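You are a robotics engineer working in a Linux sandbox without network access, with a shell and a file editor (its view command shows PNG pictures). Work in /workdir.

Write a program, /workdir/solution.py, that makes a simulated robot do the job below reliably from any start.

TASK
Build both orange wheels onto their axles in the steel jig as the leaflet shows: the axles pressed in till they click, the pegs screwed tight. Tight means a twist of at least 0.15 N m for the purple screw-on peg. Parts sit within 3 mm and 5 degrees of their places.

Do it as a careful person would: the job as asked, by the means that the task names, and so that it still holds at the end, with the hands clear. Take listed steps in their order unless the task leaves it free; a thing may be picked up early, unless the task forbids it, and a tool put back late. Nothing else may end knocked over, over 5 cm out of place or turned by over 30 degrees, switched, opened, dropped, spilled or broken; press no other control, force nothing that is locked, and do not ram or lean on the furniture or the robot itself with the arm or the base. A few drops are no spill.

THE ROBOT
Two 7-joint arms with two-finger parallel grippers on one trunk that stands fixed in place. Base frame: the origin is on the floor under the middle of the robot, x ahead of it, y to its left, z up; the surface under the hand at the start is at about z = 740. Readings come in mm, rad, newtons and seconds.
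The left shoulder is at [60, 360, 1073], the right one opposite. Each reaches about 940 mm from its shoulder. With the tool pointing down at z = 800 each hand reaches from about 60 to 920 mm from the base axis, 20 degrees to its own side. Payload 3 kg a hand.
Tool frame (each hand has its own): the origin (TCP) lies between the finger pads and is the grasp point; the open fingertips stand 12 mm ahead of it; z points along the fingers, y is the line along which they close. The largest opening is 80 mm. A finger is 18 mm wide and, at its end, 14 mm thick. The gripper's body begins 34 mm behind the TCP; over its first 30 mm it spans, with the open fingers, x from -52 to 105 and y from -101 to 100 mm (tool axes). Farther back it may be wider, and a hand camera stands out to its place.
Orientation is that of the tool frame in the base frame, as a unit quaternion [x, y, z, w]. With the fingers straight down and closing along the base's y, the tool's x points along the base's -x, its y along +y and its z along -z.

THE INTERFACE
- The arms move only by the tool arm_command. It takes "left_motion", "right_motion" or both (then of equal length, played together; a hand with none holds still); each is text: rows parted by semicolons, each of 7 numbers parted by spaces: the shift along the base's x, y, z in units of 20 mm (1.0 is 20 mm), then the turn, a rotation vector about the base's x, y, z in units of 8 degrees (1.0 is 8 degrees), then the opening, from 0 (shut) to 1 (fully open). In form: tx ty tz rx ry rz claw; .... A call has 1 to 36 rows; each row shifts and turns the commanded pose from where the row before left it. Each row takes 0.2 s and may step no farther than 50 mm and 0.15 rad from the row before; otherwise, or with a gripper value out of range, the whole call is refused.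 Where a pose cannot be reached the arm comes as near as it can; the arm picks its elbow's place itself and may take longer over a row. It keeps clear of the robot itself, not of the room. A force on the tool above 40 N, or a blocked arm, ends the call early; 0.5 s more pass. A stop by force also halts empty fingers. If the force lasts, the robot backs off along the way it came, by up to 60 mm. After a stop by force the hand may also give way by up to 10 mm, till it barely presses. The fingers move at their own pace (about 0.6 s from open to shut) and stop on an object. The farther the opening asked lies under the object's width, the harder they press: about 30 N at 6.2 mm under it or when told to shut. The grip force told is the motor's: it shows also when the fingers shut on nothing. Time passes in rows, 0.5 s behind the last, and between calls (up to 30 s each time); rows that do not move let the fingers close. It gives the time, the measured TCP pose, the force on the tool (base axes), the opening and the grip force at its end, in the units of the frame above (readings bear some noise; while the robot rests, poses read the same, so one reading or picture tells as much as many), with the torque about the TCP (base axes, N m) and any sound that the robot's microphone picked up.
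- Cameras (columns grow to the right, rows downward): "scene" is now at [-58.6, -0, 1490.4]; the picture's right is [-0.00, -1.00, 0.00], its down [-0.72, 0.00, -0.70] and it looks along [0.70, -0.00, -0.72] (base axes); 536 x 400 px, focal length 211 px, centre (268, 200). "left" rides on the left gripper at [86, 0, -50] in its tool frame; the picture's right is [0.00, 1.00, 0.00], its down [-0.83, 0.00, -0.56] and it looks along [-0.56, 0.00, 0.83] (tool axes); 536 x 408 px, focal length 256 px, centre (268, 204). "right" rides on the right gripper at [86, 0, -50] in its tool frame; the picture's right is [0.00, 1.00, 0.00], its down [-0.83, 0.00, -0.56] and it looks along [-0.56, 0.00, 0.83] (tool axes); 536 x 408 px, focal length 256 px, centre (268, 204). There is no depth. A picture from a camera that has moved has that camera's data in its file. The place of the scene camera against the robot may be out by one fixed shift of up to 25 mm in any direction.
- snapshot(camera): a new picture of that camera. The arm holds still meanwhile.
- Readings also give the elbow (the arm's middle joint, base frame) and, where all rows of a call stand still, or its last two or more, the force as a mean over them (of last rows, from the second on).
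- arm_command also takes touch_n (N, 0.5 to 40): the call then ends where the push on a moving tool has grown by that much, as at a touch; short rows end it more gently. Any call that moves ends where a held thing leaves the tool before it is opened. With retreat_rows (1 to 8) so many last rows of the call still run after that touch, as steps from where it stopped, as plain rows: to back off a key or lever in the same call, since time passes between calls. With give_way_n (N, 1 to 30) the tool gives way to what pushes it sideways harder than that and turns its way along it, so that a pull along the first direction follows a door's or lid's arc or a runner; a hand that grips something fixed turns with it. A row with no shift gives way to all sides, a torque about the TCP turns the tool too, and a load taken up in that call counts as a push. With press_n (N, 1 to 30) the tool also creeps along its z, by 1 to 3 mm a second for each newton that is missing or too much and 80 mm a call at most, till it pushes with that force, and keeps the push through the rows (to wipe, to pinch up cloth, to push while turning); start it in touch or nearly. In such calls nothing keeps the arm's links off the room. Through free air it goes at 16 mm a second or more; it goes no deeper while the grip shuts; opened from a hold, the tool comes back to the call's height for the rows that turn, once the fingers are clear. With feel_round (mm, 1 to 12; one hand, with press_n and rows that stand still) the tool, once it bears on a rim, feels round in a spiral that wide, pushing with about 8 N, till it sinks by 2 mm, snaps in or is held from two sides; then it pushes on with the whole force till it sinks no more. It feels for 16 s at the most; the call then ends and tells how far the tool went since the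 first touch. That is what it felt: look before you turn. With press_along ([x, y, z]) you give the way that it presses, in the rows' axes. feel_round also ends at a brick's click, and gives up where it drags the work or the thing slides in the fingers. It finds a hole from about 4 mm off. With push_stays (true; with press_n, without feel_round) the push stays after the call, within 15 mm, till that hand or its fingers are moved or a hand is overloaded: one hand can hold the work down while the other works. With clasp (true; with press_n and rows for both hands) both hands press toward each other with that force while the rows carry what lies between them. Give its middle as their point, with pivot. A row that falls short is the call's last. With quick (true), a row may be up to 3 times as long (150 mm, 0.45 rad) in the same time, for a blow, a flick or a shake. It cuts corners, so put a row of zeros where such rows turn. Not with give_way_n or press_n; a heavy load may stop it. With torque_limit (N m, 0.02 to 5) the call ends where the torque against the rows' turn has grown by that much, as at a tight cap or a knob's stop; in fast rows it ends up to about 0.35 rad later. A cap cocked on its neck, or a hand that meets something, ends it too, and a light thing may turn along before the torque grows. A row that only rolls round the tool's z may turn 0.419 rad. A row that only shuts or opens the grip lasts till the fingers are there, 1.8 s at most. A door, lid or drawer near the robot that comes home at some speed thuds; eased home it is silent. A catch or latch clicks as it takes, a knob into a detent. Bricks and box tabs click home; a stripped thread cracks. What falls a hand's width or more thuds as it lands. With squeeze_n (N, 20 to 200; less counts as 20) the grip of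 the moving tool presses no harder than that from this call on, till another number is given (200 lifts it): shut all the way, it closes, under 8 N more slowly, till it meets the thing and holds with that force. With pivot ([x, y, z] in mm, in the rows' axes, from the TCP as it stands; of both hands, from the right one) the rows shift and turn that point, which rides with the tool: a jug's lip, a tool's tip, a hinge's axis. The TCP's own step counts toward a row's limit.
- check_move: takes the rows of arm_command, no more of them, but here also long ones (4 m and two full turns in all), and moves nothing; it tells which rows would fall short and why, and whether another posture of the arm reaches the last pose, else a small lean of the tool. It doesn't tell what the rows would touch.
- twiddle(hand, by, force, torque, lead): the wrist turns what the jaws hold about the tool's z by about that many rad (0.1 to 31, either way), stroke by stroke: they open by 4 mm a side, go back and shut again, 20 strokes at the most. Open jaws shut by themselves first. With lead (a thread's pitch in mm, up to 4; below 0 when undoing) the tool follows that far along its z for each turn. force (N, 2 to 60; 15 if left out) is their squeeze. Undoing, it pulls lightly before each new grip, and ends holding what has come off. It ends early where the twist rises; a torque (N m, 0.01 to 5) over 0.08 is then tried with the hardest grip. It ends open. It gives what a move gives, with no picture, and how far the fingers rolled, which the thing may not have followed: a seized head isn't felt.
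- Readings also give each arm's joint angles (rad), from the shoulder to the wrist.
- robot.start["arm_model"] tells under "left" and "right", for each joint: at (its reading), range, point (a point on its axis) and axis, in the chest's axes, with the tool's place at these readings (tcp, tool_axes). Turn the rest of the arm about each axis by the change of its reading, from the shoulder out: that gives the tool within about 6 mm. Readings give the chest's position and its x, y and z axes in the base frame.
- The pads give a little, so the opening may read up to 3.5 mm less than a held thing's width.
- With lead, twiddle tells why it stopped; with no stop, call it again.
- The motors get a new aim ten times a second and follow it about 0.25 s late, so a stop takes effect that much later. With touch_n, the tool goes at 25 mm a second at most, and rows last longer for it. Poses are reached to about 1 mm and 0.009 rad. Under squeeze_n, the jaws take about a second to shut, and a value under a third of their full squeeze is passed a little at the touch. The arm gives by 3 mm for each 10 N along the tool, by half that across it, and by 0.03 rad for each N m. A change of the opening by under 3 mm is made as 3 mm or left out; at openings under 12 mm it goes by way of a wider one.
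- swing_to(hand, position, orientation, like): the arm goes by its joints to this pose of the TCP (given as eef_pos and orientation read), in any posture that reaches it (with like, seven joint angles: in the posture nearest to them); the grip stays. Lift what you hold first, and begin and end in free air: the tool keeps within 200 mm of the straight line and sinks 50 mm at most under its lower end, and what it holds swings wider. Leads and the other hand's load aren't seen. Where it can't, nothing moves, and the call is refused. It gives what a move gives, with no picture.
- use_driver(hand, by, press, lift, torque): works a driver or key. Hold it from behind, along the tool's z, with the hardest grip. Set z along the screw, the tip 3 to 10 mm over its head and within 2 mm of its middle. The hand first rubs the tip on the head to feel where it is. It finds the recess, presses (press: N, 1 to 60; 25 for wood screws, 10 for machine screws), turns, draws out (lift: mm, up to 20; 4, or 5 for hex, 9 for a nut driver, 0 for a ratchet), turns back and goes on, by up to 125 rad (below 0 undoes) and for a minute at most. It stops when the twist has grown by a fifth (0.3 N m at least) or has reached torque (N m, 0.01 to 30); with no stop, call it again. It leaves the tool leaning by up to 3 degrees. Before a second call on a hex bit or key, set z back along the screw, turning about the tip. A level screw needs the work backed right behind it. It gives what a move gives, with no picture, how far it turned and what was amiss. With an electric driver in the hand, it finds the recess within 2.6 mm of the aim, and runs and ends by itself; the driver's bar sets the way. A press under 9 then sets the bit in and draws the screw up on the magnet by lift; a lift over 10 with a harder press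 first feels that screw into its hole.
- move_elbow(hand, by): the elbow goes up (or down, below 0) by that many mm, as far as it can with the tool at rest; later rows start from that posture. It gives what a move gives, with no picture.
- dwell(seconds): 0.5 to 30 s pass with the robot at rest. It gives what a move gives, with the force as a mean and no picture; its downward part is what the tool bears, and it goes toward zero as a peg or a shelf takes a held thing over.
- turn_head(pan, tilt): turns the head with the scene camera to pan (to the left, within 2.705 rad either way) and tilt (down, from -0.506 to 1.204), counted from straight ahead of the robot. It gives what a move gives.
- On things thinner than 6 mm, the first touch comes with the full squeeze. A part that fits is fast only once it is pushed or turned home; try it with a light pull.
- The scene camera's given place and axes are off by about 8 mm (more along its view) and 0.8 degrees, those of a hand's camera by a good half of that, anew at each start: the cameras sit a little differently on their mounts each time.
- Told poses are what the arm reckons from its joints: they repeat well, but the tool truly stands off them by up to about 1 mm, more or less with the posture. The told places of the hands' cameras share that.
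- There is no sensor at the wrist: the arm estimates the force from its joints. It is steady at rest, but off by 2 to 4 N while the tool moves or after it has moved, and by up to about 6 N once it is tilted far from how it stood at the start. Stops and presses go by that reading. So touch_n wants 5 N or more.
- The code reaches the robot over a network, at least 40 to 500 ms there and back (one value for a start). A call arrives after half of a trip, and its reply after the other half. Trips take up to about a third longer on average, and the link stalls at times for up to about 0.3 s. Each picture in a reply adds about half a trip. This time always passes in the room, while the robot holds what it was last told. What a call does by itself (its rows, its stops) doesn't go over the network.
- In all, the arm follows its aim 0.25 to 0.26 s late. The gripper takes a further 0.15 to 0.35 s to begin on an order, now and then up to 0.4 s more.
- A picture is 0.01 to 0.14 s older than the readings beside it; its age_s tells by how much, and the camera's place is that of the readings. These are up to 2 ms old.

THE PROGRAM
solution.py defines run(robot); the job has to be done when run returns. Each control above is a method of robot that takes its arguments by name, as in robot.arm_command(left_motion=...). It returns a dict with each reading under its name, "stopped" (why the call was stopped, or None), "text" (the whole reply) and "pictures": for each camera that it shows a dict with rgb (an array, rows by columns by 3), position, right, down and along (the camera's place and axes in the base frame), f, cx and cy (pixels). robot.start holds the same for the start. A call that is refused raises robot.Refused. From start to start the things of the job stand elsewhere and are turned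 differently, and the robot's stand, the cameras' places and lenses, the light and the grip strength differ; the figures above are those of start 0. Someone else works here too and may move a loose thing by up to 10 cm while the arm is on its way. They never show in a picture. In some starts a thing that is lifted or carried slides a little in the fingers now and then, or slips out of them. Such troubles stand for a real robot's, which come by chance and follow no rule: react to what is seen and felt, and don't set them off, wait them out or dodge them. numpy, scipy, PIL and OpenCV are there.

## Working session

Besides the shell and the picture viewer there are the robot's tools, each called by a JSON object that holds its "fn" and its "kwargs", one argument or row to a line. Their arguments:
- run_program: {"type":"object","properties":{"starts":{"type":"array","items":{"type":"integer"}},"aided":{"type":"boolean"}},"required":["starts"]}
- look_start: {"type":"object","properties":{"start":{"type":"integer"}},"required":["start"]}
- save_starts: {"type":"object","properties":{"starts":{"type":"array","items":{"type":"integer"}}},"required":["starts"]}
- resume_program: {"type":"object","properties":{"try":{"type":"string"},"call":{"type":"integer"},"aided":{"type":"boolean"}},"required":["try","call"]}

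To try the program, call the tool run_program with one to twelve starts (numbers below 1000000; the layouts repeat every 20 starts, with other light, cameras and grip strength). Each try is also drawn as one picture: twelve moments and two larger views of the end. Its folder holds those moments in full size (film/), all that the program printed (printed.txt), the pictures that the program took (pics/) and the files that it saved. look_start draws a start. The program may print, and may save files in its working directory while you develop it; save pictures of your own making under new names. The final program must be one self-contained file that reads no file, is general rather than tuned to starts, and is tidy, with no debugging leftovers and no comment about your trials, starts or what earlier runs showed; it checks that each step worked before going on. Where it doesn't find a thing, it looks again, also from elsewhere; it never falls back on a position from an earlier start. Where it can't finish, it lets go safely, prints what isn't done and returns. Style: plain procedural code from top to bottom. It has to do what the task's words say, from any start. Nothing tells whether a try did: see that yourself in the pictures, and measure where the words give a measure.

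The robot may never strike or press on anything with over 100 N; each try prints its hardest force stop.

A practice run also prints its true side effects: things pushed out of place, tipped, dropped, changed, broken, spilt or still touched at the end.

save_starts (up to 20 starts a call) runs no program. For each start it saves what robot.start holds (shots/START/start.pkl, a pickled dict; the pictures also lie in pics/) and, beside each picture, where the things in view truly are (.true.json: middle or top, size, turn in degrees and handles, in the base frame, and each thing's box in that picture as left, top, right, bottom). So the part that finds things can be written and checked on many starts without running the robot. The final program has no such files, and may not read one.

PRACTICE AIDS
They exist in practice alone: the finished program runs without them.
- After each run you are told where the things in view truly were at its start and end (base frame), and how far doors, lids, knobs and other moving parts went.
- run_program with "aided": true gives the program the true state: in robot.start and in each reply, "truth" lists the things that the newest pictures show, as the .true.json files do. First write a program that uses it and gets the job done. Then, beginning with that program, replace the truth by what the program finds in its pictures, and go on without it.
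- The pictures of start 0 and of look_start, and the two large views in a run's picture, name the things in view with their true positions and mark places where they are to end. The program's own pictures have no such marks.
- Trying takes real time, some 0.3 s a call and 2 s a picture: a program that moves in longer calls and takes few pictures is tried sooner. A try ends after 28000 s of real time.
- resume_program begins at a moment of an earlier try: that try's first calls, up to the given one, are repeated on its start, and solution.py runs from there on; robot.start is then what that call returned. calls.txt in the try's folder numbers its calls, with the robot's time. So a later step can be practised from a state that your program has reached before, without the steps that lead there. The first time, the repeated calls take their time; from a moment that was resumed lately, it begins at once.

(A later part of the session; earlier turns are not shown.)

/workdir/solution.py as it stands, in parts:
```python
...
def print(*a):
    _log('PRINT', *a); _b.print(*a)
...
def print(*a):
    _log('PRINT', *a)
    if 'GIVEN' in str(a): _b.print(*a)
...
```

{"fn": "run_program", "kwargs": {
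  "starts": [181,184,185,188,190],
  "aided": true
}}

```text
start 181: the program ran to its end; ended at 257 s after 90 calls; force stops 0; side effects: none; picture: runs/027_start181/film.png
truly, at the start (base frame, mm): short gold spacer middle [646.0, 231.0, 764.0], turned -90.0 degrees; blue wheel bearing middle [571.0, 231.0, 763.0], turned -90.0 degrees; short gold spacer middle [646.0, -159.0, 764.0], turned -90.0 degrees; blue wheel bearing middle [571.0, 301.0, 763.0], turned -90.0 degrees; silver core tube middle [571.0, 371.0, 765.0], turned -90.0 degrees; orange scooter wheel middle [746.0, 316.0, 774.0], turned -90.0 degrees; long red spacer middle [646.0, 301.0, 767.0], turned -90.0 degrees; blue wheel bearing middle [571.0, -159.0, 763.0], turned -90.0 degrees; long red spacer middle [646.0, -229.0, 767.0], turned -90.0 degrees; blue wheel bearing middle [571.0, -229.0, 763.0], turned -90.0 degrees; silver core tube middle [571.0, -299.0, 765.0], turned -90.0 degrees; orange scooter wheel middle [746.0, -244.0, 774.0], turned -90.0 degrees; silver short axle middle [751.0, -124.0, 782.0], turned -90.0 degrees; purple screw-on peg middle [588.0, 409.0, 775.0], turned -175.0 degrees; black long axle middle [751.0, 196.0, 788.0], turned -90.0 degrees; purple screw-on peg middle [634.0, -342.0, 775.0], turned 150.0 degrees
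truly, at the end (base frame, mm): short gold spacer middle [646.0, 231.0, 764.0], turned -90.0 degrees; blue wheel bearing middle [571.0, 231.0, 763.0], turned -90.0 degrees; short gold spacer middle [646.0, -159.0, 764.0], turned -90.0 degrees; orange scooter wheel middle [746.0, 316.0, 774.0], turned -90.0 degrees; blue wheel bearing middle [571.0, -159.0, 763.0], turned -90.0 degrees; long red spacer middle [646.0, -229.0, 767.0], turned -90.0 degrees; blue wheel bearing middle [571.0, -229.0, 763.0], turned -90.0 degrees; silver core tube middle [571.0, -299.0, 765.0], turned -90.0 degrees; orange scooter wheel middle [746.0, -244.0, 774.0], turned -90.0 degrees; silver short axle middle [616.0, 106.0, 805.0], turned 147.0 degrees; purple screw-on peg middle [588.0, 409.0, 775.0], turned -175.0 degrees; black long axle middle [751.0, 196.0, 788.0], turned -90.0 degrees; purple screw-on peg middle [634.0, -342.0, 775.0], turned 150.0 degrees; teal t-shirt middle [776.0, -488.0, 775.0], its own corners (two of the hem, then the upper outer ends) [[781.0, -407.0, 742.0], [799.0, -483.0, 741.0], [678.0, -504.0, 741.0], [849.0, -427.0, 743.0]], the middle of its top edge [724.0, -580.0, 742.0], 17% lying open; steel wheel jig middle [616.0, 36.0, 767.0], turned -90.0 degrees; wheel board middle [666.0, 36.0, 754.0], turned -90.0 degrees

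start 184: the program ran to its end; ended at 163 s after 74 calls; force stops 0; side effects: none; picture: runs/027_start184/film.png
truly, at the start (base frame, mm): short gold spacer middle [596.0, 181.0, 764.0], turned -90.0 degrees; short gold spacer middle [596.0, -209.0, 764.0], turned -90.0 degrees; orange scooter wheel middle [696.0, 266.0, 774.0], turned -90.0 degrees; long red spacer middle [596.0, 251.0, 767.0], turned -90.0 degrees; blue wheel bearing middle [521.0, -209.0, 763.0], turned -90.0 degrees; long red spacer middle [596.0, -279.0, 767.0], turned -90.0 degrees; blue wheel bearing middle [521.0, -279.0, 763.0], turned -90.0 degrees; silver core tube middle [521.0, -349.0, 765.0], turned -90.0 degrees; orange scooter wheel middle [696.0, -294.0, 774.0], turned -90.0 degrees; silver short axle middle [701.0, -174.0, 782.0], turned -90.0 degrees; purple screw-on peg middle [693.0, 92.0, 775.0], turned 50.0 degrees; black long axle middle [701.0, 146.0, 788.0], turned -90.0 degrees; purple screw-on peg middle [635.0, -392.0, 775.0], turned -74.0 degrees; steel wheel jig middle [566.0, -14.0, 767.0], turned -90.0 degrees; wheel board middle [616.0, -14.0, 754.0], turned -90.0 degrees; wheel leaflet middle [878.0, -14.0, 873.0], turned -90.0 degrees
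truly, at the end (base frame, mm): short gold spacer middle [596.0, 181.0, 764.0], turned -90.0 degrees; blue wheel bearing middle [521.0, 181.0, 763.0], turned -90.0 degrees; short gold spacer middle [596.0, -209.0, 764.0], turned -90.0 degrees; orange scooter wheel middle [696.0, 266.0, 774.0], turned -90.0 degrees; blue wheel bearing middle [521.0, -209.0, 763.0], turned -90.0 degrees; long red spacer middle [596.0, -279.0, 767.0], turned -90.0 degrees; blue wheel bearing middle [521.0, -279.0, 763.0], turned -90.0 degrees; silver core tube middle [521.0, -349.0, 765.0], turned -90.0 degrees; orange scooter wheel middle [696.0, -294.0, 774.0], turned -90.0 degrees; silver short axle middle [566.0, 56.0, 805.0], turned -179.0 degrees; purple screw-on peg middle [693.0, 92.0, 775.0], turned 50.0 degrees; purple screw-on peg middle [635.0, -392.0, 775.0], turned -74.0 degrees; teal t-shirt middle [726.0, -538.0, 775.0], its own corners (two of the hem, then the upper outer ends) [[731.0, -457.0, 742.0], [749.0, -533.0, 741.0], [628.0, -554.0, 741.0], [799.0, -477.0, 743.0]], the middle of its top edge [674.0, -630.0, 742.0], 17% lying open; steel wheel jig middle [566.0, -14.0, 767.0], turned -90.0 degrees; wheel board middle [616.0, -14.0, 754.0], turned -90.0 degrees

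start 185: the program ran to its end; ended at 201 s after 81 calls; force stops 0; side effects: none; picture: runs/027_start185/film.png
truly, at the start (base frame, mm): short gold spacer middle [746.0, 281.0, 764.0], turned -90.0 degrees; blue wheel bearing middle [671.0, 281.0, 763.0], turned -90.0 degrees; short gold spacer middle [746.0, -109.0, 764.0], turned -90.0 degrees; blue wheel bearing middle [671.0, 351.0, 763.0], turned -90.0 degrees; silver core tube middle [671.0, 421.0, 765.0], turned -90.0 degrees; orange scooter wheel middle [846.0, 366.0, 774.0], turned -90.0 degrees; long red spacer middle [746.0, 351.0, 767.0], turned -90.0 degrees; blue wheel bearing middle [671.0, -109.0, 763.0], turned -90.0 degrees; long red spacer middle [746.0, -179.0, 767.0], turned -90.0 degrees; blue wheel bearing middle [671.0, -179.0, 763.0], turned -90.0 degrees; silver core tube middle [671.0, -249.0, 765.0], turned -90.0 degrees; orange scooter wheel middle [846.0, -194.0, 774.0], turned -90.0 degrees; silver short axle middle [851.0, -74.0, 782.0], turned -90.0 degrees; purple screw-on peg middle [842.0, 505.0, 757.0], turned 176.0 degrees; black long axle middle [851.0, 246.0, 788.0], turned -90.0 degrees; purple screw-on peg middle [746.0, -249.0, 775.0], turned -90.0 degrees
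truly, at the end (base frame, mm): short gold spacer middle [746.0, 281.0, 764.0], turned -90.0 degrees; blue wheel bearing middle [671.0, 281.0, 763.0], turned -90.0 degrees; short gold spacer middle [746.0, -109.0, 764.0], turned -90.0 degrees; blue wheel bearing middle [671.0, 351.0, 763.0], turned -90.0 degrees; orange scooter wheel middle [846.0, 366.0, 774.0], turned -90.0 degrees; long red spacer middle [746.0, 351.0, 767.0], turned -90.0 degrees; blue wheel bearing middle [671.0, -109.0, 763.0], turned -90.0 degrees; long red spacer middle [746.0, -179.0, 767.0], turned -90.0 degrees; blue wheel bearing middle [671.0, -179.0, 763.0], turned -90.0 degrees; silver core tube middle [671.0, -249.0, 765.0], turned -90.0 degrees; orange scooter wheel middle [846.0, -194.0, 774.0], turned -90.0 degrees; silver short axle middle [716.0, 156.0, 805.0], turned -59.0 degrees; purple screw-on peg middle [842.0, 505.0, 757.0], turned 176.0 degrees; black long axle middle [851.0, 246.0, 788.0], turned -90.0 degrees; purple screw-on peg middle [746.0, -249.0, 775.0], turned -90.0 degrees; teal t-shirt middle [876.0, -437.0, 775.0], its own corners (two of the hem, then the upper outer ends) [[881.0, -357.0, 742.0], [899.0, -433.0, 741.0], [778.0, -454.0, 741.0], [949.0, -377.0, 743.0]], the middle of its top edge [824.0, -530.0, 742.0], 17% lying open

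start 188: the program ran to its end; ended at 171 s after 76 calls; force stops 0; side effects: none; picture: runs/027_start188/film.png
truly, at the start (base frame, mm): short gold spacer middle [696.0, 281.0, 764.0], turned -90.0 degrees; blue wheel bearing middle [621.0, 281.0, 763.0], turned -90.0 degrees; short gold spacer middle [696.0, -109.0, 764.0], turned -90.0 degrees; blue wheel bearing middle [621.0, 351.0, 763.0], turned -90.0 degrees; silver core tube middle [621.0, 421.0, 765.0], turned -90.0 degrees; orange scooter wheel middle [796.0, 366.0, 774.0], turned -90.0 degrees; long red spacer middle [696.0, 351.0, 767.0], turned -90.0 degrees; blue wheel bearing middle [621.0, -109.0, 763.0], turned -90.0 degrees; long red spacer middle [696.0, -179.0, 767.0], turned -90.0 degrees; blue wheel bearing middle [621.0, -179.0, 763.0], turned -90.0 degrees; silver core tube middle [621.0, -249.0, 765.0], turned -90.0 degrees; orange scooter wheel middle [796.0, -194.0, 774.0], turned -90.0 degrees; silver short axle middle [801.0, -74.0, 782.0], turned -90.0 degrees; purple screw-on peg middle [675.0, 433.0, 775.0], turned 95.0 degrees; black long axle middle [801.0, 246.0, 788.0], turned -90.0 degrees; purple screw-on peg middle [822.0, -290.0, 775.0], turned -73.0 degrees
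truly, at the end (base frame, mm): short gold spacer middle [696.0, 281.0, 764.0], turned -90.0 degrees; blue wheel bearing middle [621.0, 281.0, 763.0], turned -90.0 degrees; short gold spacer middle [696.0, -109.0, 764.0], turned -90.0 degrees; orange scooter wheel middle [796.0, 366.0, 774.0], turned -90.0 degrees; blue wheel bearing middle [621.0, -109.0, 763.0], turned -90.0 degrees; long red spacer middle [696.0, -179.0, 767.0], turned -90.0 degrees; blue wheel bearing middle [621.0, -179.0, 763.0], turned -90.0 degrees; silver core tube middle [621.0, -249.0, 765.0], turned -90.0 degrees; orange scooter wheel middle [796.0, -194.0, 774.0], turned -90.0 degrees; silver short axle middle [666.0, 156.0, 805.0], turned -37.0 degrees; purple screw-on peg middle [675.0, 433.0, 775.0], turned 95.0 degrees; black long axle middle [801.0, 246.0, 788.0], turned -90.0 degrees; purple screw-on peg middle [822.0, -290.0, 775.0], turned -73.0 degrees; teal t-shirt middle [826.0, -438.0, 775.0], its own corners (two of the hem, then the upper outer ends) [[831.0, -357.0, 742.0], [849.0, -433.0, 741.0], [728.0, -454.0, 741.0], [899.0, -377.0, 743.0]], the middle of its top edge [774.0, -530.0, 742.0], 17% lying open; steel wheel jig middle [666.0, 86.0, 767.0], turned -90.0 degrees; wheel board middle [716.0, 86.0, 754.0], turned -90.0 degrees

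start 190: the program ran to its end; ended at 193 s after 88 calls; force stops 0; side effects: none; picture: runs/027_start190/film.png
truly, at the start (base frame, mm): short gold spacer middle [596.0, 131.0, 764.0], turned -90.0 degrees; short gold spacer middle [596.0, -259.0, 764.0], turned -90.0 degrees; orange scooter wheel middle [696.0, 216.0, 774.0], turned -90.0 degrees; long red spacer middle [596.0, 201.0, 767.0], turned -90.0 degrees; blue wheel bearing middle [521.0, -259.0, 763.0], turned -90.0 degrees; long red spacer middle [596.0, -329.0, 767.0], turned -90.0 degrees; blue wheel bearing middle [521.0, -329.0, 763.0], turned -90.0 degrees; silver core tube middle [521.0, -399.0, 765.0], turned -90.0 degrees; orange scooter wheel middle [696.0, -344.0, 774.0], turned -90.0 degrees; silver short axle middle [701.0, -224.0, 782.0], turned -90.0 degrees; purple screw-on peg middle [576.0, 266.0, 775.0], turned 142.0 degrees; black long axle middle [701.0, 96.0, 788.0], turned -90.0 degrees; purple screw-on peg middle [571.0, -420.0, 775.0], turned 124.0 degrees; steel wheel jig middle [566.0, -64.0, 767.0], turned -90.0 degrees; wheel board middle [616.0, -64.0, 754.0], turned -90.0 degrees; wheel leaflet middle [878.0, -64.0, 873.0], turned -90.0 degrees
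truly, at the end (base frame, mm): short gold spacer middle [596.0, 131.0, 764.0], turned -90.0 degrees; blue wheel bearing middle [521.0, 131.0, 763.0], turned -90.0 degrees; short gold spacer middle [596.0, -259.0, 764.0], turned -90.0 degrees; orange scooter wheel middle [696.0, 216.0, 774.0], turned -90.0 degrees; blue wheel bearing middle [521.0, -259.0, 763.0], turned -90.0 degrees; long red spacer middle [596.0, -329.0, 767.0], turned -90.0 degrees; blue wheel bearing middle [521.0, -329.0, 763.0], turned -90.0 degrees; silver core tube middle [521.0, -399.0, 765.0], turned -90.0 degrees; orange scooter wheel middle [696.0, -344.0, 774.0], turned -90.0 degrees; silver short axle middle [566.0, 6.0, 805.0], turned -15.0 degrees; purple screw-on peg middle [576.0, 266.0, 775.0], turned 142.0 degrees; purple screw-on peg middle [571.0, -420.0, 775.0], turned 124.0 degrees; teal t-shirt middle [726.0, -588.0, 775.0], its own corners (two of the hem, then the upper outer ends) [[731.0, -507.0, 742.0], [749.0, -583.0, 741.0], [628.0, -604.0, 741.0], [799.0, -527.0, 743.0]], the middle of its top edge [674.0, -680.0, 742.0], 17% lying open; steel wheel jig middle [566.0, -64.0, 767.0], turned -90.0 degrees; wheel board middle [616.0, -64.0, 754.0], turned -90.0 degrees
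```

```bash
cd /workdir/dev && python ev.py 027; cp main.py main_028.py && cp main.py ../solution.py && cd .. && awk 'length>120' solution.py; python -m pyflakes solution.py 2>&1 | head; grep -nE "open\(|pickle|truth|_log|FORCED|import " solution.py; python - <<'E'
import ast,re
s=open('/workdir/solution.py').read(); t=ast.parse(s)
names=[n.name for n in t.body if isinstance(n,ast.FunctionDef)]+[x.id for n in t.body if isinstance(n,ast.Assign) for g in n.targets for x in ast.walk(g) if isinstance(x,ast.Name)]
print('unused:',[n for n in names if len(re.findall(r'\b%s\b'%n,s))<2])
E
md5sum solution.py
```

```text
81 1 silver axle v13-24 0.83/-25 SLIP | at ['611 54 769.5/93'] setdown 1
84 1 silver axle v13-23 0.86/-25 | at ['556 27 769.5/93'] setdown 1
85 1 silver axle v15-25 0.81/-15 | at ['713 107 769.5/93'] setdown 1
88 1 silver axle v13-23 0.79/15 | at ['719 119 764./106'] setdown 1
90 1 silver axle v13-26 0.81/15 | at ['618 -16 764./106'] setdown 2
python3.13: No module named pyflakes
8:import contextlib
9:import itertools
11:import cv2
12:import numpy as np
13:from scipy.optimize import least_squares
14:from scipy.spatial.transform import Rotation as Rot
unused: []
f20c8a199d18689684dc71719134a73d  solution.py
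```

{"fn": "run_program", "kwargs": {
  "starts": [203,204,207,208,209,210,211,212,213,215,217,219]
}}

```text
start 203: the program ran to its end; ended at 790 s after 273 calls; force stops 0; side effects: none; picture: runs/028_start203/film.png
truly, at the start (base frame, mm): short gold spacer middle [646.0, 231.0, 764.0], turned -90.0 degrees; blue wheel bearing middle [571.0, 231.0, 763.0], turned -90.0 degrees; short gold spacer middle [646.0, -159.0, 764.0], turned -90.0 degrees; blue wheel bearing middle [571.0, 301.0, 763.0], turned -90.0 degrees; silver core tube middle [571.0, 371.0, 765.0], turned -90.0 degrees; orange scooter wheel middle [746.0, 316.0, 774.0], turned -90.0 degrees; long red spacer middle [646.0, 301.0, 767.0], turned -90.0 degrees; blue wheel bearing middle [571.0, -159.0, 763.0], turned -90.0 degrees; long red spacer middle [646.0, -229.0, 767.0], turned -90.0 degrees; blue wheel bearing middle [571.0, -229.0, 763.0], turned -90.0 degrees; silver core tube middle [571.0, -299.0, 765.0], turned -90.0 degrees; orange scooter wheel middle [746.0, -244.0, 774.0], turned -90.0 degrees; silver short axle middle [751.0, -124.0, 782.0], turned -90.0 degrees; purple screw-on peg middle [707.0, 135.0, 775.0], turned 33.0 degrees; black long axle middle [751.0, 196.0, 788.0], turned -90.0 degrees; purple screw-on peg middle [646.0, -299.0, 775.0], turned -90.0 degrees
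truly, at the end (base frame, mm): orange scooter wheel middle [616.0, 106.0, 804.0], turned -90.0 degrees; long red spacer middle [616.0, -34.0, 829.0], turned -89.0 degrees; blue wheel bearing middle [616.0, -34.0, 818.0], turned -91.0 degrees; orange scooter wheel middle [616.0, -34.0, 810.0], turned -90.0 degrees; purple screw-on peg middle [616.0, 106.0, 848.0], turned -6.0 degrees; black long axle middle [616.0, -34.0, 811.0], turned -89.0 degrees; purple screw-on peg middle [616.0, -34.0, 860.0], turned -124.0 degrees; teal t-shirt middle [776.0, -488.0, 775.0], its own corners (two of the hem, then the upper outer ends) [[781.0, -407.0, 742.0], [799.0, -483.0, 741.0], [678.0, -504.0, 741.0], [849.0, -427.0, 743.0]], the middle of its top edge [724.0, -580.0, 742.0], 17% lying open; steel wheel jig middle [616.0, 36.0, 767.0], turned -90.0 degrees; wheel board middle [666.0, 36.0, 754.0], turned -90.0 degrees
Both wheels are built, the axles have clicked in and the pegs are tight.

start 204: the program ran to its end; ended at 798 s after 267 calls; force stops 0; side effects: none; picture: runs/028_start204/film.png
truly, at the start (base frame, mm): short gold spacer middle [596.0, 181.0, 764.0], turned -90.0 degrees; blue wheel bearing middle [521.0, 181.0, 763.0], turned -90.0 degrees; short gold spacer middle [596.0, -209.0, 764.0], turned -90.0 degrees; orange scooter wheel middle [696.0, 266.0, 774.0], turned -90.0 degrees; long red spacer middle [596.0, 251.0, 767.0], turned -90.0 degrees; blue wheel bearing middle [521.0, -209.0, 763.0], turned -90.0 degrees; long red spacer middle [596.0, -279.0, 767.0], turned -90.0 degrees; blue wheel bearing middle [521.0, -279.0, 763.0], turned -90.0 degrees; silver core tube middle [521.0, -349.0, 765.0], turned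 -90.0 degrees; orange scooter wheel middle [696.0, -294.0, 774.0], turned -90.0 degrees; silver short axle middle [701.0, -174.0, 782.0], turned -90.0 degrees; purple screw-on peg middle [693.0, 92.0, 775.0], turned 50.0 degrees; black long axle middle [701.0, 146.0, 788.0], turned -90.0 degrees; purple screw-on peg middle [635.0, -392.0, 775.0], turned -74.0 degrees; steel wheel jig middle [566.0, -14.0, 767.0], turned -90.0 degrees; wheel board middle [616.0, -14.0, 754.0], turned -90.0 degrees
truly, at the end (base frame, mm): orange scooter wheel middle [566.0, 56.0, 804.0], turned -86.0 degrees; long red spacer middle [566.0, -84.0, 829.0], turned -89.0 degrees; blue wheel bearing middle [566.0, -84.0, 819.0], turned -94.0 degrees; orange scooter wheel middle [566.0, -85.0, 810.0], turned -91.0 degrees; purple screw-on peg middle [566.0, 56.0, 848.0], turned 15.0 degrees; black long axle middle [566.0, -84.0, 811.0], turned -92.0 degrees; purple screw-on peg middle [566.0, -84.0, 860.0], turned -91.0 degrees; teal t-shirt middle [726.0, -538.0, 775.0], its own corners (two of the hem, then the upper outer ends) [[731.0, -457.0, 742.0], [749.0, -533.0, 741.0], [628.0, -554.0, 741.0], [799.0, -477.0, 743.0]], the middle of its top edge [674.0, -630.0, 742.0], 17% lying open; steel wheel jig middle [566.0, -14.0, 767.0], turned -90.0 degrees; wheel board middle [616.0, -14.0, 754.0], turned -90.0 degrees
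Both wheels are built, the axles have clicked in and the pegs are tight.

start 207: the program ran to its end; ended at 823 s after 265 calls; force stops 0; side effects: none; picture: runs/028_start207/film.png
truly, at the start (base frame, mm): short gold spacer middle [696.0, 231.0, 764.0], turned -90.0 degrees; blue wheel bearing middle [621.0, 231.0, 763.0], turned -90.0 degrees; short gold spacer middle [696.0, -159.0, 764.0], turned -90.0 degrees; blue wheel bearing middle [621.0, 301.0, 763.0], turned -90.0 degrees; silver core tube middle [621.0, 371.0, 765.0], turned -90.0 degrees; orange scooter wheel middle [796.0, 316.0, 774.0], turned -90.0 degrees; long red spacer middle [696.0, 301.0, 767.0], turned -90.0 degrees; blue wheel bearing middle [621.0, -159.0, 763.0], turned -90.0 degrees; long red spacer middle [696.0, -229.0, 767.0], turned -90.0 degrees; blue wheel bearing middle [621.0, -229.0, 763.0], turned -90.0 degrees; silver core tube middle [621.0, -299.0, 765.0], turned -90.0 degrees; orange scooter wheel middle [796.0, -244.0, 774.0], turned -90.0 degrees; silver short axle middle [801.0, -124.0, 782.0], turned -90.0 degrees; purple screw-on peg middle [665.0, 395.0, 775.0], turned 16.0 degrees; black long axle middle [801.0, 196.0, 788.0], turned -90.0 degrees; purple screw-on peg middle [671.0, -299.0, 775.0], turned -56.0 degrees
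truly, at the end (base frame, mm): orange scooter wheel middle [666.0, 106.0, 804.0], turned -91.0 degrees; long red spacer middle [666.0, -34.0, 829.0], turned -93.0 degrees; blue wheel bearing middle [666.0, -34.0, 818.0], turned -92.0 degrees; orange scooter wheel middle [666.0, -34.0, 810.0], turned -89.0 degrees; purple screw-on peg middle [666.0, 106.0, 848.0], turned -17.0 degrees; black long axle middle [666.0, -34.0, 811.0], turned -89.0 degrees; purple screw-on peg middle [666.0, -34.0, 860.0], turned -90.0 degrees; teal t-shirt middle [826.0, -488.0, 775.0], its own corners (two of the hem, then the upper outer ends) [[831.0, -407.0, 742.0], [849.0, -483.0, 741.0], [728.0, -504.0, 741.0], [899.0, -427.0, 743.0]], the middle of its top edge [774.0, -580.0, 742.0], 17% lying open; steel wheel jig middle [666.0, 36.0, 767.0], turned -90.0 degrees; wheel board middle [716.0, 36.0, 754.0], turned -90.0 degrees
Both wheels are built, the axles have clicked in and the pegs are tight.

start 208: the program ran to its end; ended at 1014 s after 448 calls; force stops 0; side effects: none; picture: runs/028_start208/film.png
truly, at the start (base frame, mm): short gold spacer middle [696.0, 281.0, 764.0], turned -90.0 degrees; blue wheel bearing middle [621.0, 281.0, 763.0], turned -90.0 degrees; short gold spacer middle [696.0, -109.0, 764.0], turned -90.0 degrees; blue wheel bearing middle [621.0, 351.0, 763.0], turned -90.0 degrees; silver core tube middle [621.0, 421.0, 765.0], turned -90.0 degrees; orange scooter wheel middle [796.0, 366.0, 774.0], turned -90.0 degrees; long red spacer middle [696.0, 351.0, 767.0], turned -90.0 degrees; blue wheel bearing middle [621.0, -109.0, 763.0], turned -90.0 degrees; long red spacer middle [696.0, -179.0, 767.0], turned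 -90.0 degrees; blue wheel bearing middle [621.0, -179.0, 763.0], turned -90.0 degrees; silver core tube middle [621.0, -249.0, 765.0], turned -90.0 degrees; orange scooter wheel middle [796.0, -194.0, 774.0], turned -90.0 degrees; silver short axle middle [801.0, -74.0, 782.0], turned -90.0 degrees; purple screw-on peg middle [675.0, 433.0, 775.0], turned 95.0 degrees; black long axle middle [801.0, 246.0, 788.0], turned -90.0 degrees; purple screw-on peg middle [822.0, -290.0, 775.0], turned -73.0 degrees
truly, at the end (base frame, mm): short gold spacer middle [696.0, 281.0, 764.0], turned -90.0 degrees; blue wheel bearing middle [621.0, 281.0, 763.0], turned -90.0 degrees; short gold spacer middle [696.0, -109.0, 764.0], turned -90.0 degrees; blue wheel bearing middle [621.0, 351.0, 763.0], turned -90.0 degrees; silver core tube middle [621.0, 421.0, 765.0], turned -90.0 degrees; orange scooter wheel middle [796.0, 366.0, 774.0], turned -90.0 degrees; long red spacer middle [696.0, 351.0, 767.0], turned -90.0 degrees; blue wheel bearing middle [621.0, -109.0, 763.0], turned -90.0 degrees; long red spacer middle [696.0, -179.0, 767.0], turned -90.0 degrees; blue wheel bearing middle [621.0, -179.0, 763.0], turned -90.0 degrees; silver core tube middle [621.0, -249.0, 765.0], turned -90.0 degrees; orange scooter wheel middle [795.0, -194.0, 774.0], turned -108.0 degrees; silver short axle middle [496.0, 16.0, 745.0], turned 47.0 degrees; purple screw-on peg middle [675.0, 433.0, 775.0], turned 95.0 degrees; black long axle middle [801.0, 246.0, 788.0], turned -90.0 degrees; purple screw-on peg middle [845.0, -328.0, 757.0], turned -92.0 degrees
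The silver axle for the silver axle: it does not go on.
The silver axle for the silver axle: it does not show where it was.
The silver axle for the silver axle: it does not go on.
The silver axle for the silver axle: it does not show where it was.
The silver axle for the silver axle: it does not go on.
The silver axle for the silver axle: it does not show where it was.
The silver axle for the silver axle: it does not go on.
The silver axle for the silver axle: it does not go on.
The silver axle for the silver axle: it does not show where it was.
Stopped: the silver axle does not get onto the silver axle.
Not done on the silver axle: silver axle, gold spacer, bearing, core tube, wheel, bearing, gold spacer, peg.
Not done on the black axle: black axle, red spacer, bearing, core tube, wheel, bearing, red spacer, peg.

start 209: the program ran to its end; ended at 812 s after 277 calls; force stops 0; side effects: none; picture: runs/028_start209/film.png
truly, at the start (base frame, mm): short gold spacer middle [746.0, 181.0, 764.0], turned -90.0 degrees; blue wheel bearing middle [671.0, 181.0, 763.0], turned -90.0 degrees; short gold spacer middle [746.0, -209.0, 764.0], turned -90.0 degrees; blue wheel bearing middle [671.0, 251.0, 763.0], turned -90.0 degrees; silver core tube middle [671.0, 321.0, 765.0], turned -90.0 degrees; orange scooter wheel middle [846.0, 266.0, 774.0], turned -90.0 degrees; long red spacer middle [746.0, 251.0, 767.0], turned -90.0 degrees; blue wheel bearing middle [671.0, -209.0, 763.0], turned -90.0 degrees; long red spacer middle [746.0, -279.0, 767.0], turned -90.0 degrees; blue wheel bearing middle [671.0, -279.0, 763.0], turned -90.0 degrees; silver core tube middle [671.0, -349.0, 765.0], turned -90.0 degrees; orange scooter wheel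 middle [846.0, -294.0, 774.0], turned -90.0 degrees; silver short axle middle [851.0, -174.0, 782.0], turned -90.0 degrees; purple screw-on peg middle [746.0, 321.0, 775.0], turned -90.0 degrees; black long axle middle [851.0, 146.0, 788.0], turned -90.0 degrees; purple screw-on peg middle [746.0, -338.0, 775.0], turned 69.0 degrees
truly, at the end (base frame, mm): orange scooter wheel middle [717.0, 56.0, 804.0], turned -90.0 degrees; long red spacer middle [716.0, -84.0, 829.0], turned -150.0 degrees; blue wheel bearing middle [716.0, -84.0, 818.0], turned -88.0 degrees; orange scooter wheel middle [716.0, -84.0, 810.0], turned -90.0 degrees; purple screw-on peg middle [716.0, 56.0, 848.0], turned -123.0 degrees; black long axle middle [716.0, -84.0, 811.0], turned -90.0 degrees; purple screw-on peg middle [716.0, -84.0, 860.0], turned 29.0 degrees; teal t-shirt middle [876.0, -537.0, 775.0], its own corners (two of the hem, then the upper outer ends) [[881.0, -457.0, 742.0], [899.0, -533.0, 741.0], [778.0, -554.0, 741.0], [949.0, -477.0, 743.0]], the middle of its top edge [824.0, -630.0, 742.0], 17% lying open; steel wheel jig middle [716.0, -14.0, 767.0], turned -90.0 degrees; wheel board middle [766.0, -14.0, 754.0], turned -90.0 degrees
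Both wheels are built, the axles have clicked in and the pegs are tight.

start 210: the program ran to its end; ended at 774 s after 263 calls; force stops 0; side effects: none; picture: runs/028_start210/film.png
truly, at the start (base frame, mm): short gold spacer middle [596.0, 131.0, 764.0], turned -90.0 degrees; blue wheel bearing middle [521.0, 131.0, 763.0], turned -90.0 degrees; short gold spacer middle [596.0, -259.0, 764.0], turned -90.0 degrees; blue wheel bearing middle [521.0, 201.0, 763.0], turned -90.0 degrees; silver core tube middle [521.0, 271.0, 765.0], turned -90.0 degrees; orange scooter wheel middle [696.0, 216.0, 774.0], turned -90.0 degrees; long red spacer middle [596.0, 201.0, 767.0], turned -90.0 degrees; blue wheel bearing middle [521.0, -259.0, 763.0], turned -90.0 degrees; long red spacer middle [596.0, -329.0, 767.0], turned -90.0 degrees; blue wheel bearing middle [521.0, -329.0, 763.0], turned -90.0 degrees; silver core tube middle [521.0, -399.0, 765.0], turned -90.0 degrees; orange scooter wheel middle [696.0, -344.0, 774.0], turned -90.0 degrees; silver short axle middle [701.0, -224.0, 782.0], turned -90.0 degrees; purple screw-on peg middle [576.0, 266.0, 775.0], turned 142.0 degrees; black long axle middle [701.0, 96.0, 788.0], turned -90.0 degrees; purple screw-on peg middle [571.0, -420.0, 775.0], turned 124.0 degrees
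truly, at the end (base frame, mm): orange scooter wheel middle [566.0, 6.0, 804.0], turned -90.0 degrees; long red spacer middle [566.0, -134.0, 829.0], turned -150.0 degrees; blue wheel bearing middle [566.0, -134.0, 818.0], turned -93.0 degrees; orange scooter wheel middle [566.0, -134.0, 810.0], turned -90.0 degrees; purple screw-on peg middle [566.0, 6.0, 848.0], turned 108.0 degrees; black long axle middle [566.0, -134.0, 811.0], turned -91.0 degrees; purple screw-on peg middle [566.0, -134.0, 860.0], turned 88.0 degrees; teal t-shirt middle [726.0, -588.0, 775.0], its own corners (two of the hem, then the upper outer ends) [[731.0, -507.0, 742.0], [749.0, -583.0, 741.0], [628.0, -604.0, 741.0], [799.0, -527.0, 743.0]], the middle of its top edge [674.0, -680.0, 742.0], 17% lying open; steel wheel jig middle [566.0, -64.0, 767.0], turned -90.0 degrees; wheel board middle [616.0, -64.0, 754.0], turned -90.0 degrees
Both wheels are built, the axles have clicked in and the pegs are tight.

start 211: the program ran to its end; ended at 842 s after 273 calls; force stops 0; side effects: none; picture: runs/028_start211/film.png
truly, at the start (base frame, mm): short gold spacer middle [596.0, 131.0, 764.0], turned -90.0 degrees; blue wheel bearing middle [521.0, 131.0, 763.0], turned -90.0 degrees; short gold spacer middle [596.0, -259.0, 764.0], turned -90.0 degrees; orange scooter wheel middle [696.0, 216.0, 774.0], turned -90.0 degrees; long red spacer middle [596.0, 201.0, 767.0], turned -90.0 degrees; blue wheel bearing middle [521.0, -259.0, 763.0], turned -90.0 degrees; long red spacer middle [596.0, -329.0, 767.0], turned -90.0 degrees; blue wheel bearing middle [521.0, -329.0, 763.0], turned -90.0 degrees; silver core tube middle [521.0, -399.0, 765.0],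 turned -90.0 degrees; orange scooter wheel middle [696.0, -344.0, 774.0], turned -90.0 degrees; silver short axle middle [701.0, -224.0, 782.0], turned -90.0 degrees; purple screw-on peg middle [514.0, 310.0, 775.0], turned -162.0 degrees; black long axle middle [701.0, 96.0, 788.0], turned -90.0 degrees; purple screw-on peg middle [674.0, -442.0, 775.0], turned 123.0 degrees; steel wheel jig middle [566.0, -64.0, 767.0], turned -90.0 degrees; wheel board middle [616.0, -64.0, 754.0], turned -90.0 degrees
truly, at the end (base frame, mm): orange scooter wheel middle [566.0, 6.0, 804.0], turned -90.0 degrees; long red spacer middle [566.0, -134.0, 829.0], turned -90.0 degrees; blue wheel bearing middle [566.0, -134.0, 818.0], turned -90.0 degrees; orange scooter wheel middle [566.0, -133.0, 810.0], turned -91.0 degrees; purple screw-on peg middle [566.0, 6.0, 848.0], turned 134.0 degrees; black long axle middle [566.0, -134.0, 811.0], turned -92.0 degrees; purple screw-on peg middle [566.0, -134.0, 860.0], turned 87.0 degrees; teal t-shirt middle [726.0, -588.0, 775.0], its own corners (two of the hem, then the upper outer ends) [[731.0, -507.0, 742.0], [749.0, -583.0, 741.0], [628.0, -604.0, 741.0], [799.0, -527.0, 743.0]], the middle of its top edge [674.0, -680.0, 742.0], 17% lying open; steel wheel jig middle [566.0, -64.0, 767.0], turned -90.0 degrees; wheel board middle [616.0, -64.0, 754.0], turned -90.0 degrees
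Both wheels are built, the axles have clicked in and the pegs are tight.

start 212: the program ran to its end; ended at 844 s after 302 calls; force stops 0; side effects: none; picture: runs/028_start212/film.png
truly, at the start (base frame, mm): short gold spacer middle [746.0, 231.0, 764.0], turned -90.0 degrees; blue wheel bearing middle [671.0, 231.0, 763.0], turned -90.0 degrees; short gold spacer middle [746.0, -159.0, 764.0], turned -90.0 degrees; blue wheel bearing middle [671.0, 301.0, 763.0], turned -90.0 degrees; silver core tube middle [671.0, 371.0, 765.0], turned -90.0 degrees; orange scooter wheel middle [846.0, 316.0, 774.0], turned -90.0 degrees; long red spacer middle [746.0, 301.0, 767.0], turned -90.0 degrees; blue wheel bearing middle [671.0, -159.0, 763.0], turned -90.0 degrees; long red spacer middle [746.0, -229.0, 767.0], turned -90.0 degrees; blue wheel bearing middle [671.0, -229.0, 763.0], turned -90.0 degrees; silver core tube middle [671.0, -299.0, 765.0], turned -90.0 degrees; orange scooter wheel middle [846.0, -244.0, 774.0], turned -90.0 degrees; silver short axle middle [851.0, -124.0, 782.0], turned -90.0 degrees; purple screw-on peg middle [574.0, 364.0, 757.0], turned 89.0 degrees; black long axle middle [851.0, 196.0, 788.0], turned -90.0 degrees; purple screw-on peg middle [734.0, -332.0, 775.0], turned -97.0 degrees
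truly, at the end (base frame, mm): orange scooter wheel middle [716.0, 106.0, 804.0], turned -90.0 degrees; long red spacer middle [716.0, -34.0, 829.0], turned -90.0 degrees; blue wheel bearing middle [716.0, -34.0, 819.0], turned -90.0 degrees; orange scooter wheel middle [716.0, -33.0, 810.0], turned -92.0 degrees; purple screw-on peg middle [716.0, 106.0, 848.0], turned -2.0 degrees; black long axle middle [716.0, -34.0, 811.0], turned -86.0 degrees; purple screw-on peg middle [716.0, -34.0, 860.0], turned -126.0 degrees; teal t-shirt middle [876.0, -487.0, 775.0], its own corners (two of the hem, then the upper outer ends) [[881.0, -407.0, 742.0], [899.0, -483.0, 741.0], [778.0, -504.0, 741.0], [949.0, -427.0, 743.0]], the middle of its top edge [824.0, -580.0, 742.0], 17% lying open; steel wheel jig middle [716.0, 36.0, 767.0], turned -90.0 degrees; wheel board middle [766.0, 36.0, 754.0], turned -90.0 degrees
The wheel for the black axle: it slipped out of the fingers.
Both wheels are built, the axles have clicked in and the pegs are tight.

start 213: the program ran to its end; ended at 971 s after 367 calls; force stops 0; side effects: none; picture: runs/028_start213/film.png
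truly, at the start (base frame, mm): short gold spacer middle [646.0, 231.0, 764.0], turned -90.0 degrees; blue wheel bearing middle [571.0, 231.0, 763.0], turned -90.0 degrees; short gold spacer middle [646.0, -159.0, 764.0], turned -90.0 degrees; blue wheel bearing middle [571.0, 301.0, 763.0], turned -90.0 degrees; silver core tube middle [571.0, 371.0, 765.0], turned -90.0 degrees; orange scooter wheel middle [746.0, 316.0, 774.0], turned -90.0 degrees; long red spacer middle [646.0, 301.0, 767.0], turned -90.0 degrees; blue wheel bearing middle [571.0, -159.0, 763.0], turned -90.0 degrees; long red spacer middle [646.0, -229.0, 767.0], turned -90.0 degrees; blue wheel bearing middle [571.0, -229.0, 763.0], turned -90.0 degrees; silver core tube middle [571.0, -299.0, 765.0], turned -90.0 degrees; orange scooter wheel middle [746.0, -244.0, 774.0], turned -90.0 degrees; silver short axle middle [751.0, -124.0, 782.0], turned -90.0 degrees; purple screw-on peg middle [469.0, 406.0, 757.0], turned -95.0 degrees; black long axle middle [751.0, 196.0, 788.0], turned -90.0 degrees; purple screw-on peg middle [646.0, -299.0, 775.0], turned -90.0 degrees
truly, at the end (base frame, mm): orange scooter wheel middle [616.0, 106.0, 804.0], turned -90.0 degrees; long red spacer middle [616.0, -34.0, 829.0], turned -90.0 degrees; blue wheel bearing middle [616.0, -34.0, 818.0], turned -93.0 degrees; orange scooter wheel middle [616.0, -34.0, 810.0], turned -90.0 degrees; purple screw-on peg middle [616.0, 106.0, 848.0], turned 68.0 degrees; black long axle middle [616.0, -34.0, 811.0], turned -155.0 degrees; purple screw-on peg middle [616.0, -34.0, 860.0], turned -125.0 degrees; teal t-shirt middle [776.0, -488.0, 775.0], its own corners (two of the hem, then the upper outer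 ends) [[781.0, -407.0, 742.0], [799.0, -483.0, 741.0], [678.0, -504.0, 741.0], [849.0, -427.0, 743.0]], the middle of its top edge [724.0, -580.0, 742.0], 17% lying open; steel wheel jig middle [616.0, 36.0, 767.0], turned -90.0 degrees; wheel board middle [666.0, 36.0, 754.0], turned -90.0 degrees
The black axle for the black axle: it slipped out of the fingers.
The black axle for the black axle: it slipped out of the fingers.
Both wheels are built, the axles have clicked in and the pegs are tight.

start 215: the program ran to its end; ended at 905 s after 283 calls; force stops 0; side effects: none; picture: runs/028_start215/film.png
truly, at the start (base frame, mm): short gold spacer middle [596.0, 281.0, 764.0], turned -90.0 degrees; blue wheel bearing middle [521.0, 281.0, 763.0], turned -90.0 degrees; short gold spacer middle [596.0, -109.0, 764.0], turned -90.0 degrees; blue wheel bearing middle [521.0, 351.0, 763.0], turned -90.0 degrees; silver core tube middle [521.0, 421.0, 765.0], turned -90.0 degrees; orange scooter wheel middle [696.0, 366.0, 774.0], turned -90.0 degrees; long red spacer middle [596.0, 351.0, 767.0], turned -90.0 degrees; blue wheel bearing middle [521.0, -109.0, 763.0], turned -90.0 degrees; long red spacer middle [596.0, -179.0, 767.0], turned -90.0 degrees; blue wheel bearing middle [521.0, -179.0, 763.0], turned -90.0 degrees; silver core tube middle [521.0, -249.0, 765.0], turned -90.0 degrees; orange scooter wheel middle [696.0, -194.0, 774.0], turned -90.0 degrees; silver short axle middle [701.0, -74.0, 782.0], turned -90.0 degrees; purple screw-on peg middle [658.0, 203.0, 775.0], turned -143.0 degrees; black long axle middle [701.0, 246.0, 788.0], turned -90.0 degrees; purple screw-on peg middle [424.0, -7.0, 757.0], turned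 92.0 degrees
truly, at the end (base frame, mm): short gold spacer middle [566.0, 156.0, 788.0], turned -90.0 degrees; orange scooter wheel middle [566.0, 156.0, 804.0], turned -90.0 degrees; long red spacer middle [566.0, 16.0, 791.0], turned -90.0 degrees; orange scooter wheel middle [566.0, 16.0, 810.0], turned -90.0 degrees; purple screw-on peg middle [566.0, 156.0, 848.0], turned -178.0 degrees; purple screw-on peg middle [566.0, 16.0, 860.0], turned -82.0 degrees; teal t-shirt middle [726.0, -438.0, 775.0], its own corners (two of the hem, then the upper outer ends) [[731.0, -357.0, 742.0], [749.0, -433.0, 741.0], [628.0, -454.0, 741.0], [799.0, -377.0, 743.0]], the middle of its top edge [674.0, -530.0, 742.0], 17% lying open; steel wheel jig middle [566.0, 86.0, 767.0], turned -90.0 degrees; wheel board middle [616.0, 86.0, 754.0], turned -90.0 degrees
Both wheels are built, the axles have clicked in and the pegs are tight.

start 217: the program ran to its end; ended at 814 s after 295 calls; force stops 0; side effects: none; picture: runs/028_start217/film.png
truly, at the start (base frame, mm): short gold spacer middle [696.0, 131.0, 764.0], turned -90.0 degrees; blue wheel bearing middle [621.0, 131.0, 763.0], turned -90.0 degrees; short gold spacer middle [696.0, -259.0, 764.0], turned -90.0 degrees; blue wheel bearing middle [621.0, 201.0, 763.0], turned -90.0 degrees; silver core tube middle [621.0, 271.0, 765.0], turned -90.0 degrees; orange scooter wheel middle [796.0, 216.0, 774.0], turned -90.0 degrees; long red spacer middle [696.0, 201.0, 767.0], turned -90.0 degrees; blue wheel bearing middle [621.0, -259.0, 763.0], turned -90.0 degrees; long red spacer middle [696.0, -329.0, 767.0], turned -90.0 degrees; blue wheel bearing middle [621.0, -329.0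, 763.0], turned -90.0 degrees; silver core tube middle [621.0, -399.0, 765.0], turned -90.0 degrees; orange scooter wheel middle [796.0, -344.0, 774.0], turned -90.0 degrees; silver short axle middle [801.0, -224.0, 782.0], turned -90.0 degrees; purple screw-on peg middle [615.0, 363.0, 757.0], turned 5.0 degrees; black long axle middle [801.0, 96.0, 788.0], turned -90.0 degrees; purple screw-on peg middle [719.0, -443.0, 775.0], turned -94.0 degrees
truly, at the end (base frame, mm): orange scooter wheel middle [665.0, 6.0, 804.0], turned -90.0 degrees; long red spacer middle [666.0, -134.0, 829.0], turned -88.0 degrees; blue wheel bearing middle [666.0, -133.0, 818.0], turned -89.0 degrees; orange scooter wheel middle [666.0, -133.0, 810.0], turned -89.0 degrees; purple screw-on peg middle [666.0, 6.0, 848.0], turned -85.0 degrees; black long axle middle [666.0, -134.0, 811.0], turned -91.0 degrees; purple screw-on peg middle [666.0, -134.0, 860.0], turned -131.0 degrees; teal t-shirt middle [826.0, -588.0, 775.0], its own corners (two of the hem, then the upper outer ends) [[831.0, -507.0, 742.0], [849.0, -583.0, 741.0], [728.0, -604.0, 741.0], [899.0, -527.0, 743.0]], the middle of its top edge [774.0, -680.0, 742.0], 17% lying open; steel wheel jig middle [666.0, -64.0, 767.0], turned -90.0 degrees; wheel board middle [716.0, -64.0, 754.0], turned -90.0 degrees
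Both wheels are built, the axles have clicked in and the pegs are tight.

start 219: the program ran to its end; ended at 976 s after 310 calls; force stops 0; side effects: none; picture: runs/028_start219/film.png
truly, at the start (base frame, mm): short gold spacer middle [596.0, 131.0, 764.0], turned -90.0 degrees; blue wheel bearing middle [521.0, 131.0, 763.0], turned -90.0 degrees; short gold spacer middle [596.0, -259.0, 764.0], turned -90.0 degrees; blue wheel bearing middle [521.0, 201.0, 763.0], turned -90.0 degrees; orange scooter wheel middle [696.0, 216.0, 774.0], turned -90.0 degrees; long red spacer middle [596.0, 201.0, 767.0], turned -90.0 degrees; blue wheel bearing middle [521.0, -259.0, 763.0], turned -90.0 degrees; long red spacer middle [596.0, -329.0, 767.0], turned -90.0 degrees; blue wheel bearing middle [521.0, -329.0, 763.0], turned -90.0 degrees; silver core tube middle [521.0, -399.0, 765.0], turned -90.0 degrees; orange scooter wheel middle [696.0, -344.0, 774.0], turned -90.0 degrees; silver short axle middle [701.0, -224.0, 782.0], turned -90.0 degrees; purple screw-on peg middle [628.0, 355.0, 757.0], turned 177.0 degrees; black long axle middle [701.0, 96.0, 788.0], turned -90.0 degrees; purple screw-on peg middle [581.0, -441.0, 775.0], turned 93.0 degrees; steel wheel jig middle [566.0, -64.0, 767.0], turned -90.0 degrees
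truly, at the end (base frame, mm): orange scooter wheel middle [566.0, 6.0, 804.0], turned -90.0 degrees; long red spacer middle [566.0, -134.0, 829.0], turned -89.0 degrees; blue wheel bearing middle [566.0, -134.0, 819.0], turned -84.0 degrees; orange scooter wheel middle [565.0, -134.0, 810.0], turned -88.0 degrees; purple screw-on peg middle [566.0, 6.0, 848.0], turned -24.0 degrees; black long axle middle [566.0, -134.0, 811.0], turned -92.0 degrees; purple screw-on peg middle [566.0, -134.0, 860.0], turned 76.0 degrees; teal t-shirt middle [726.0, -588.0, 775.0], its own corners (two of the hem, then the upper outer ends) [[731.0, -507.0, 742.0], [749.0, -583.0, 741.0], [628.0, -604.0, 741.0], [799.0, -527.0, 743.0]], the middle of its top edge [674.0, -680.0, 742.0], 17% lying open; steel wheel jig middle [566.0, -64.0, 767.0], turned -90.0 degrees; wheel board middle [616.0, -64.0, 754.0], turned -90.0 degrees
The peg for the silver axle: it slipped out of the fingers.
Both wheels are built, the axles have clicked in and the pegs are tight.
```

View /workdir/runs/028_start208/film.png

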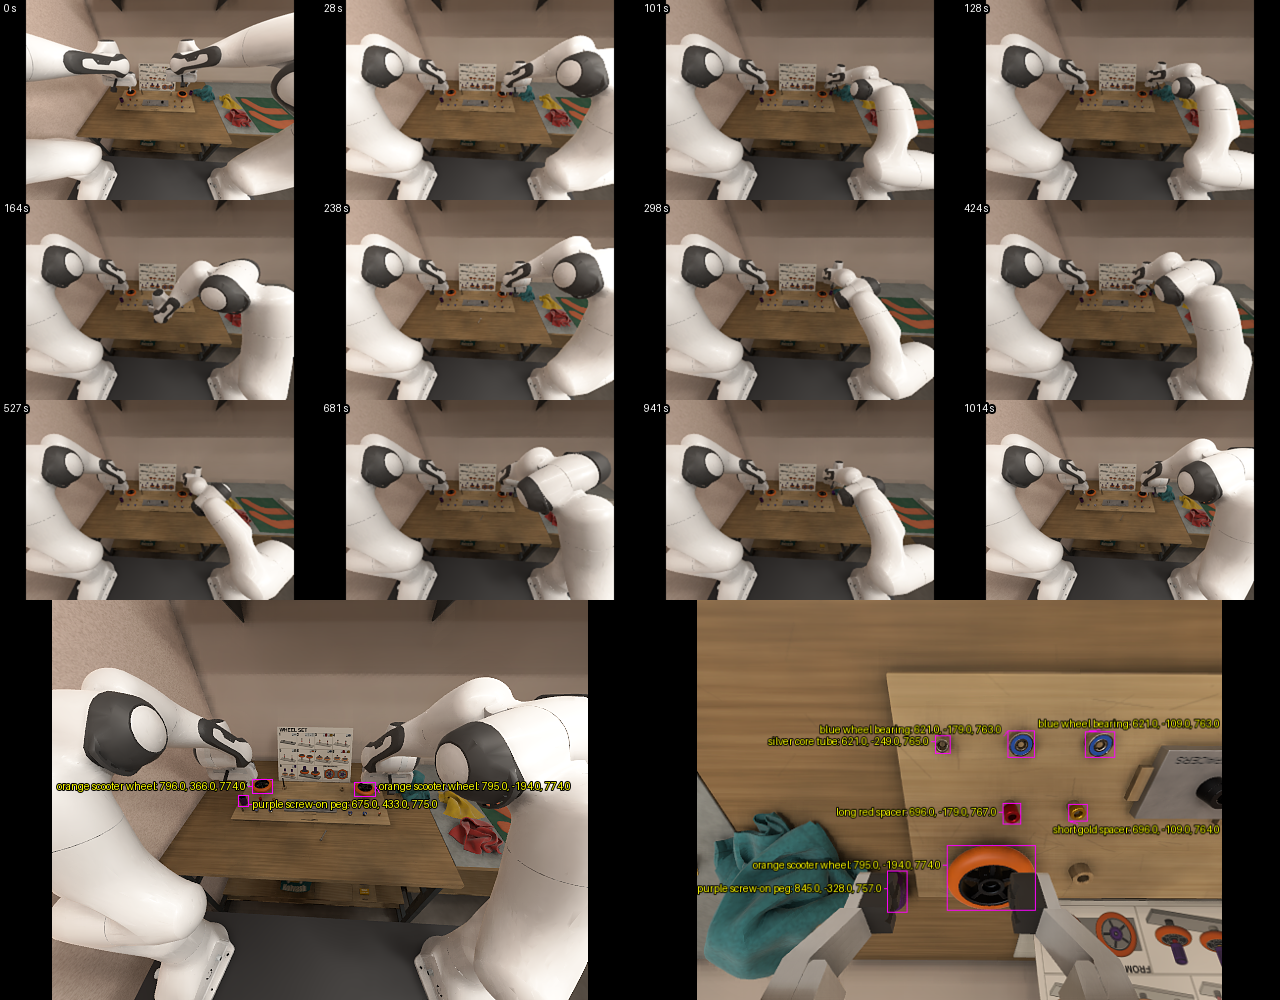

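```bash
cd /workdir/runs/028_start208; ls; ls pics | head -40 | tr '\n' ' '; cat pics/$(ls pics | grep json | sed -n 5p) | tr -d ' \n'; echo; sed -n 24,50p calls.txt | cut -c1-120 | tr '\n' ';'
```

```text
calls.txt
film
film.png
pics
printed.txt
solution.py
000_left.json 000_left.png 000_right.json 000_right.png 000_scene.json 000_scene.png 002_left.json 002_left.png 004_right.json 004_right.png 008_left.json 008_left.png 011_left.json 011_left.png 013_left.json 013_left.png 016_left.json 016_left.png 018_left.json 018_left.png 022_right.json 022_right.png 025_right.json 025_right.png 027_right.json 027_right.png 030_right.json 030_right.png 032_right.json 032_right.png 035_right.json 035_right.png 041_right.json 041_right.png 058_right.json 058_right.png 071_right.json 071_right.png 084_right.json 084_right.png {"position":[454.0,-231.0,1140.0],"right":[0.0005,1.0,-0.0007],"down":[0.827,-0.0001,0.5623],"along":[0.5623,-0.0009,-0.827],"f":255.8,"cx":268.0,"cy":204.0,"age_s":0.05}
24 39.7 s snapshot;25 43.9 s arm_command;26 44.2 s snapshot;27 71.0 s arm_command;28 71.3 s snapshot;29 72.9 s arm_command;30 75.8 s arm_command;31 77.2 s arm_command;32 80.4 s arm_command;33 80.7 s snapshot;34 81.9 s arm_command;35 84.4 s arm_command;36 101.3 s arm_command;37 102.3 s arm_command;38 104.1 s arm_command;39 105.1 s arm_command;40 106.9 s arm_command;41 107.9 s arm_command;42 109.6 s arm_command;43 110.6 s arm_command;44 112.2 s arm_command;45 114.0 s arm_command;46 114.2 s snapshot;47 115.4 s arm_command;48 117.8 s arm_command;49 119.6 s arm_command;50 120.6 s arm_command;
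```

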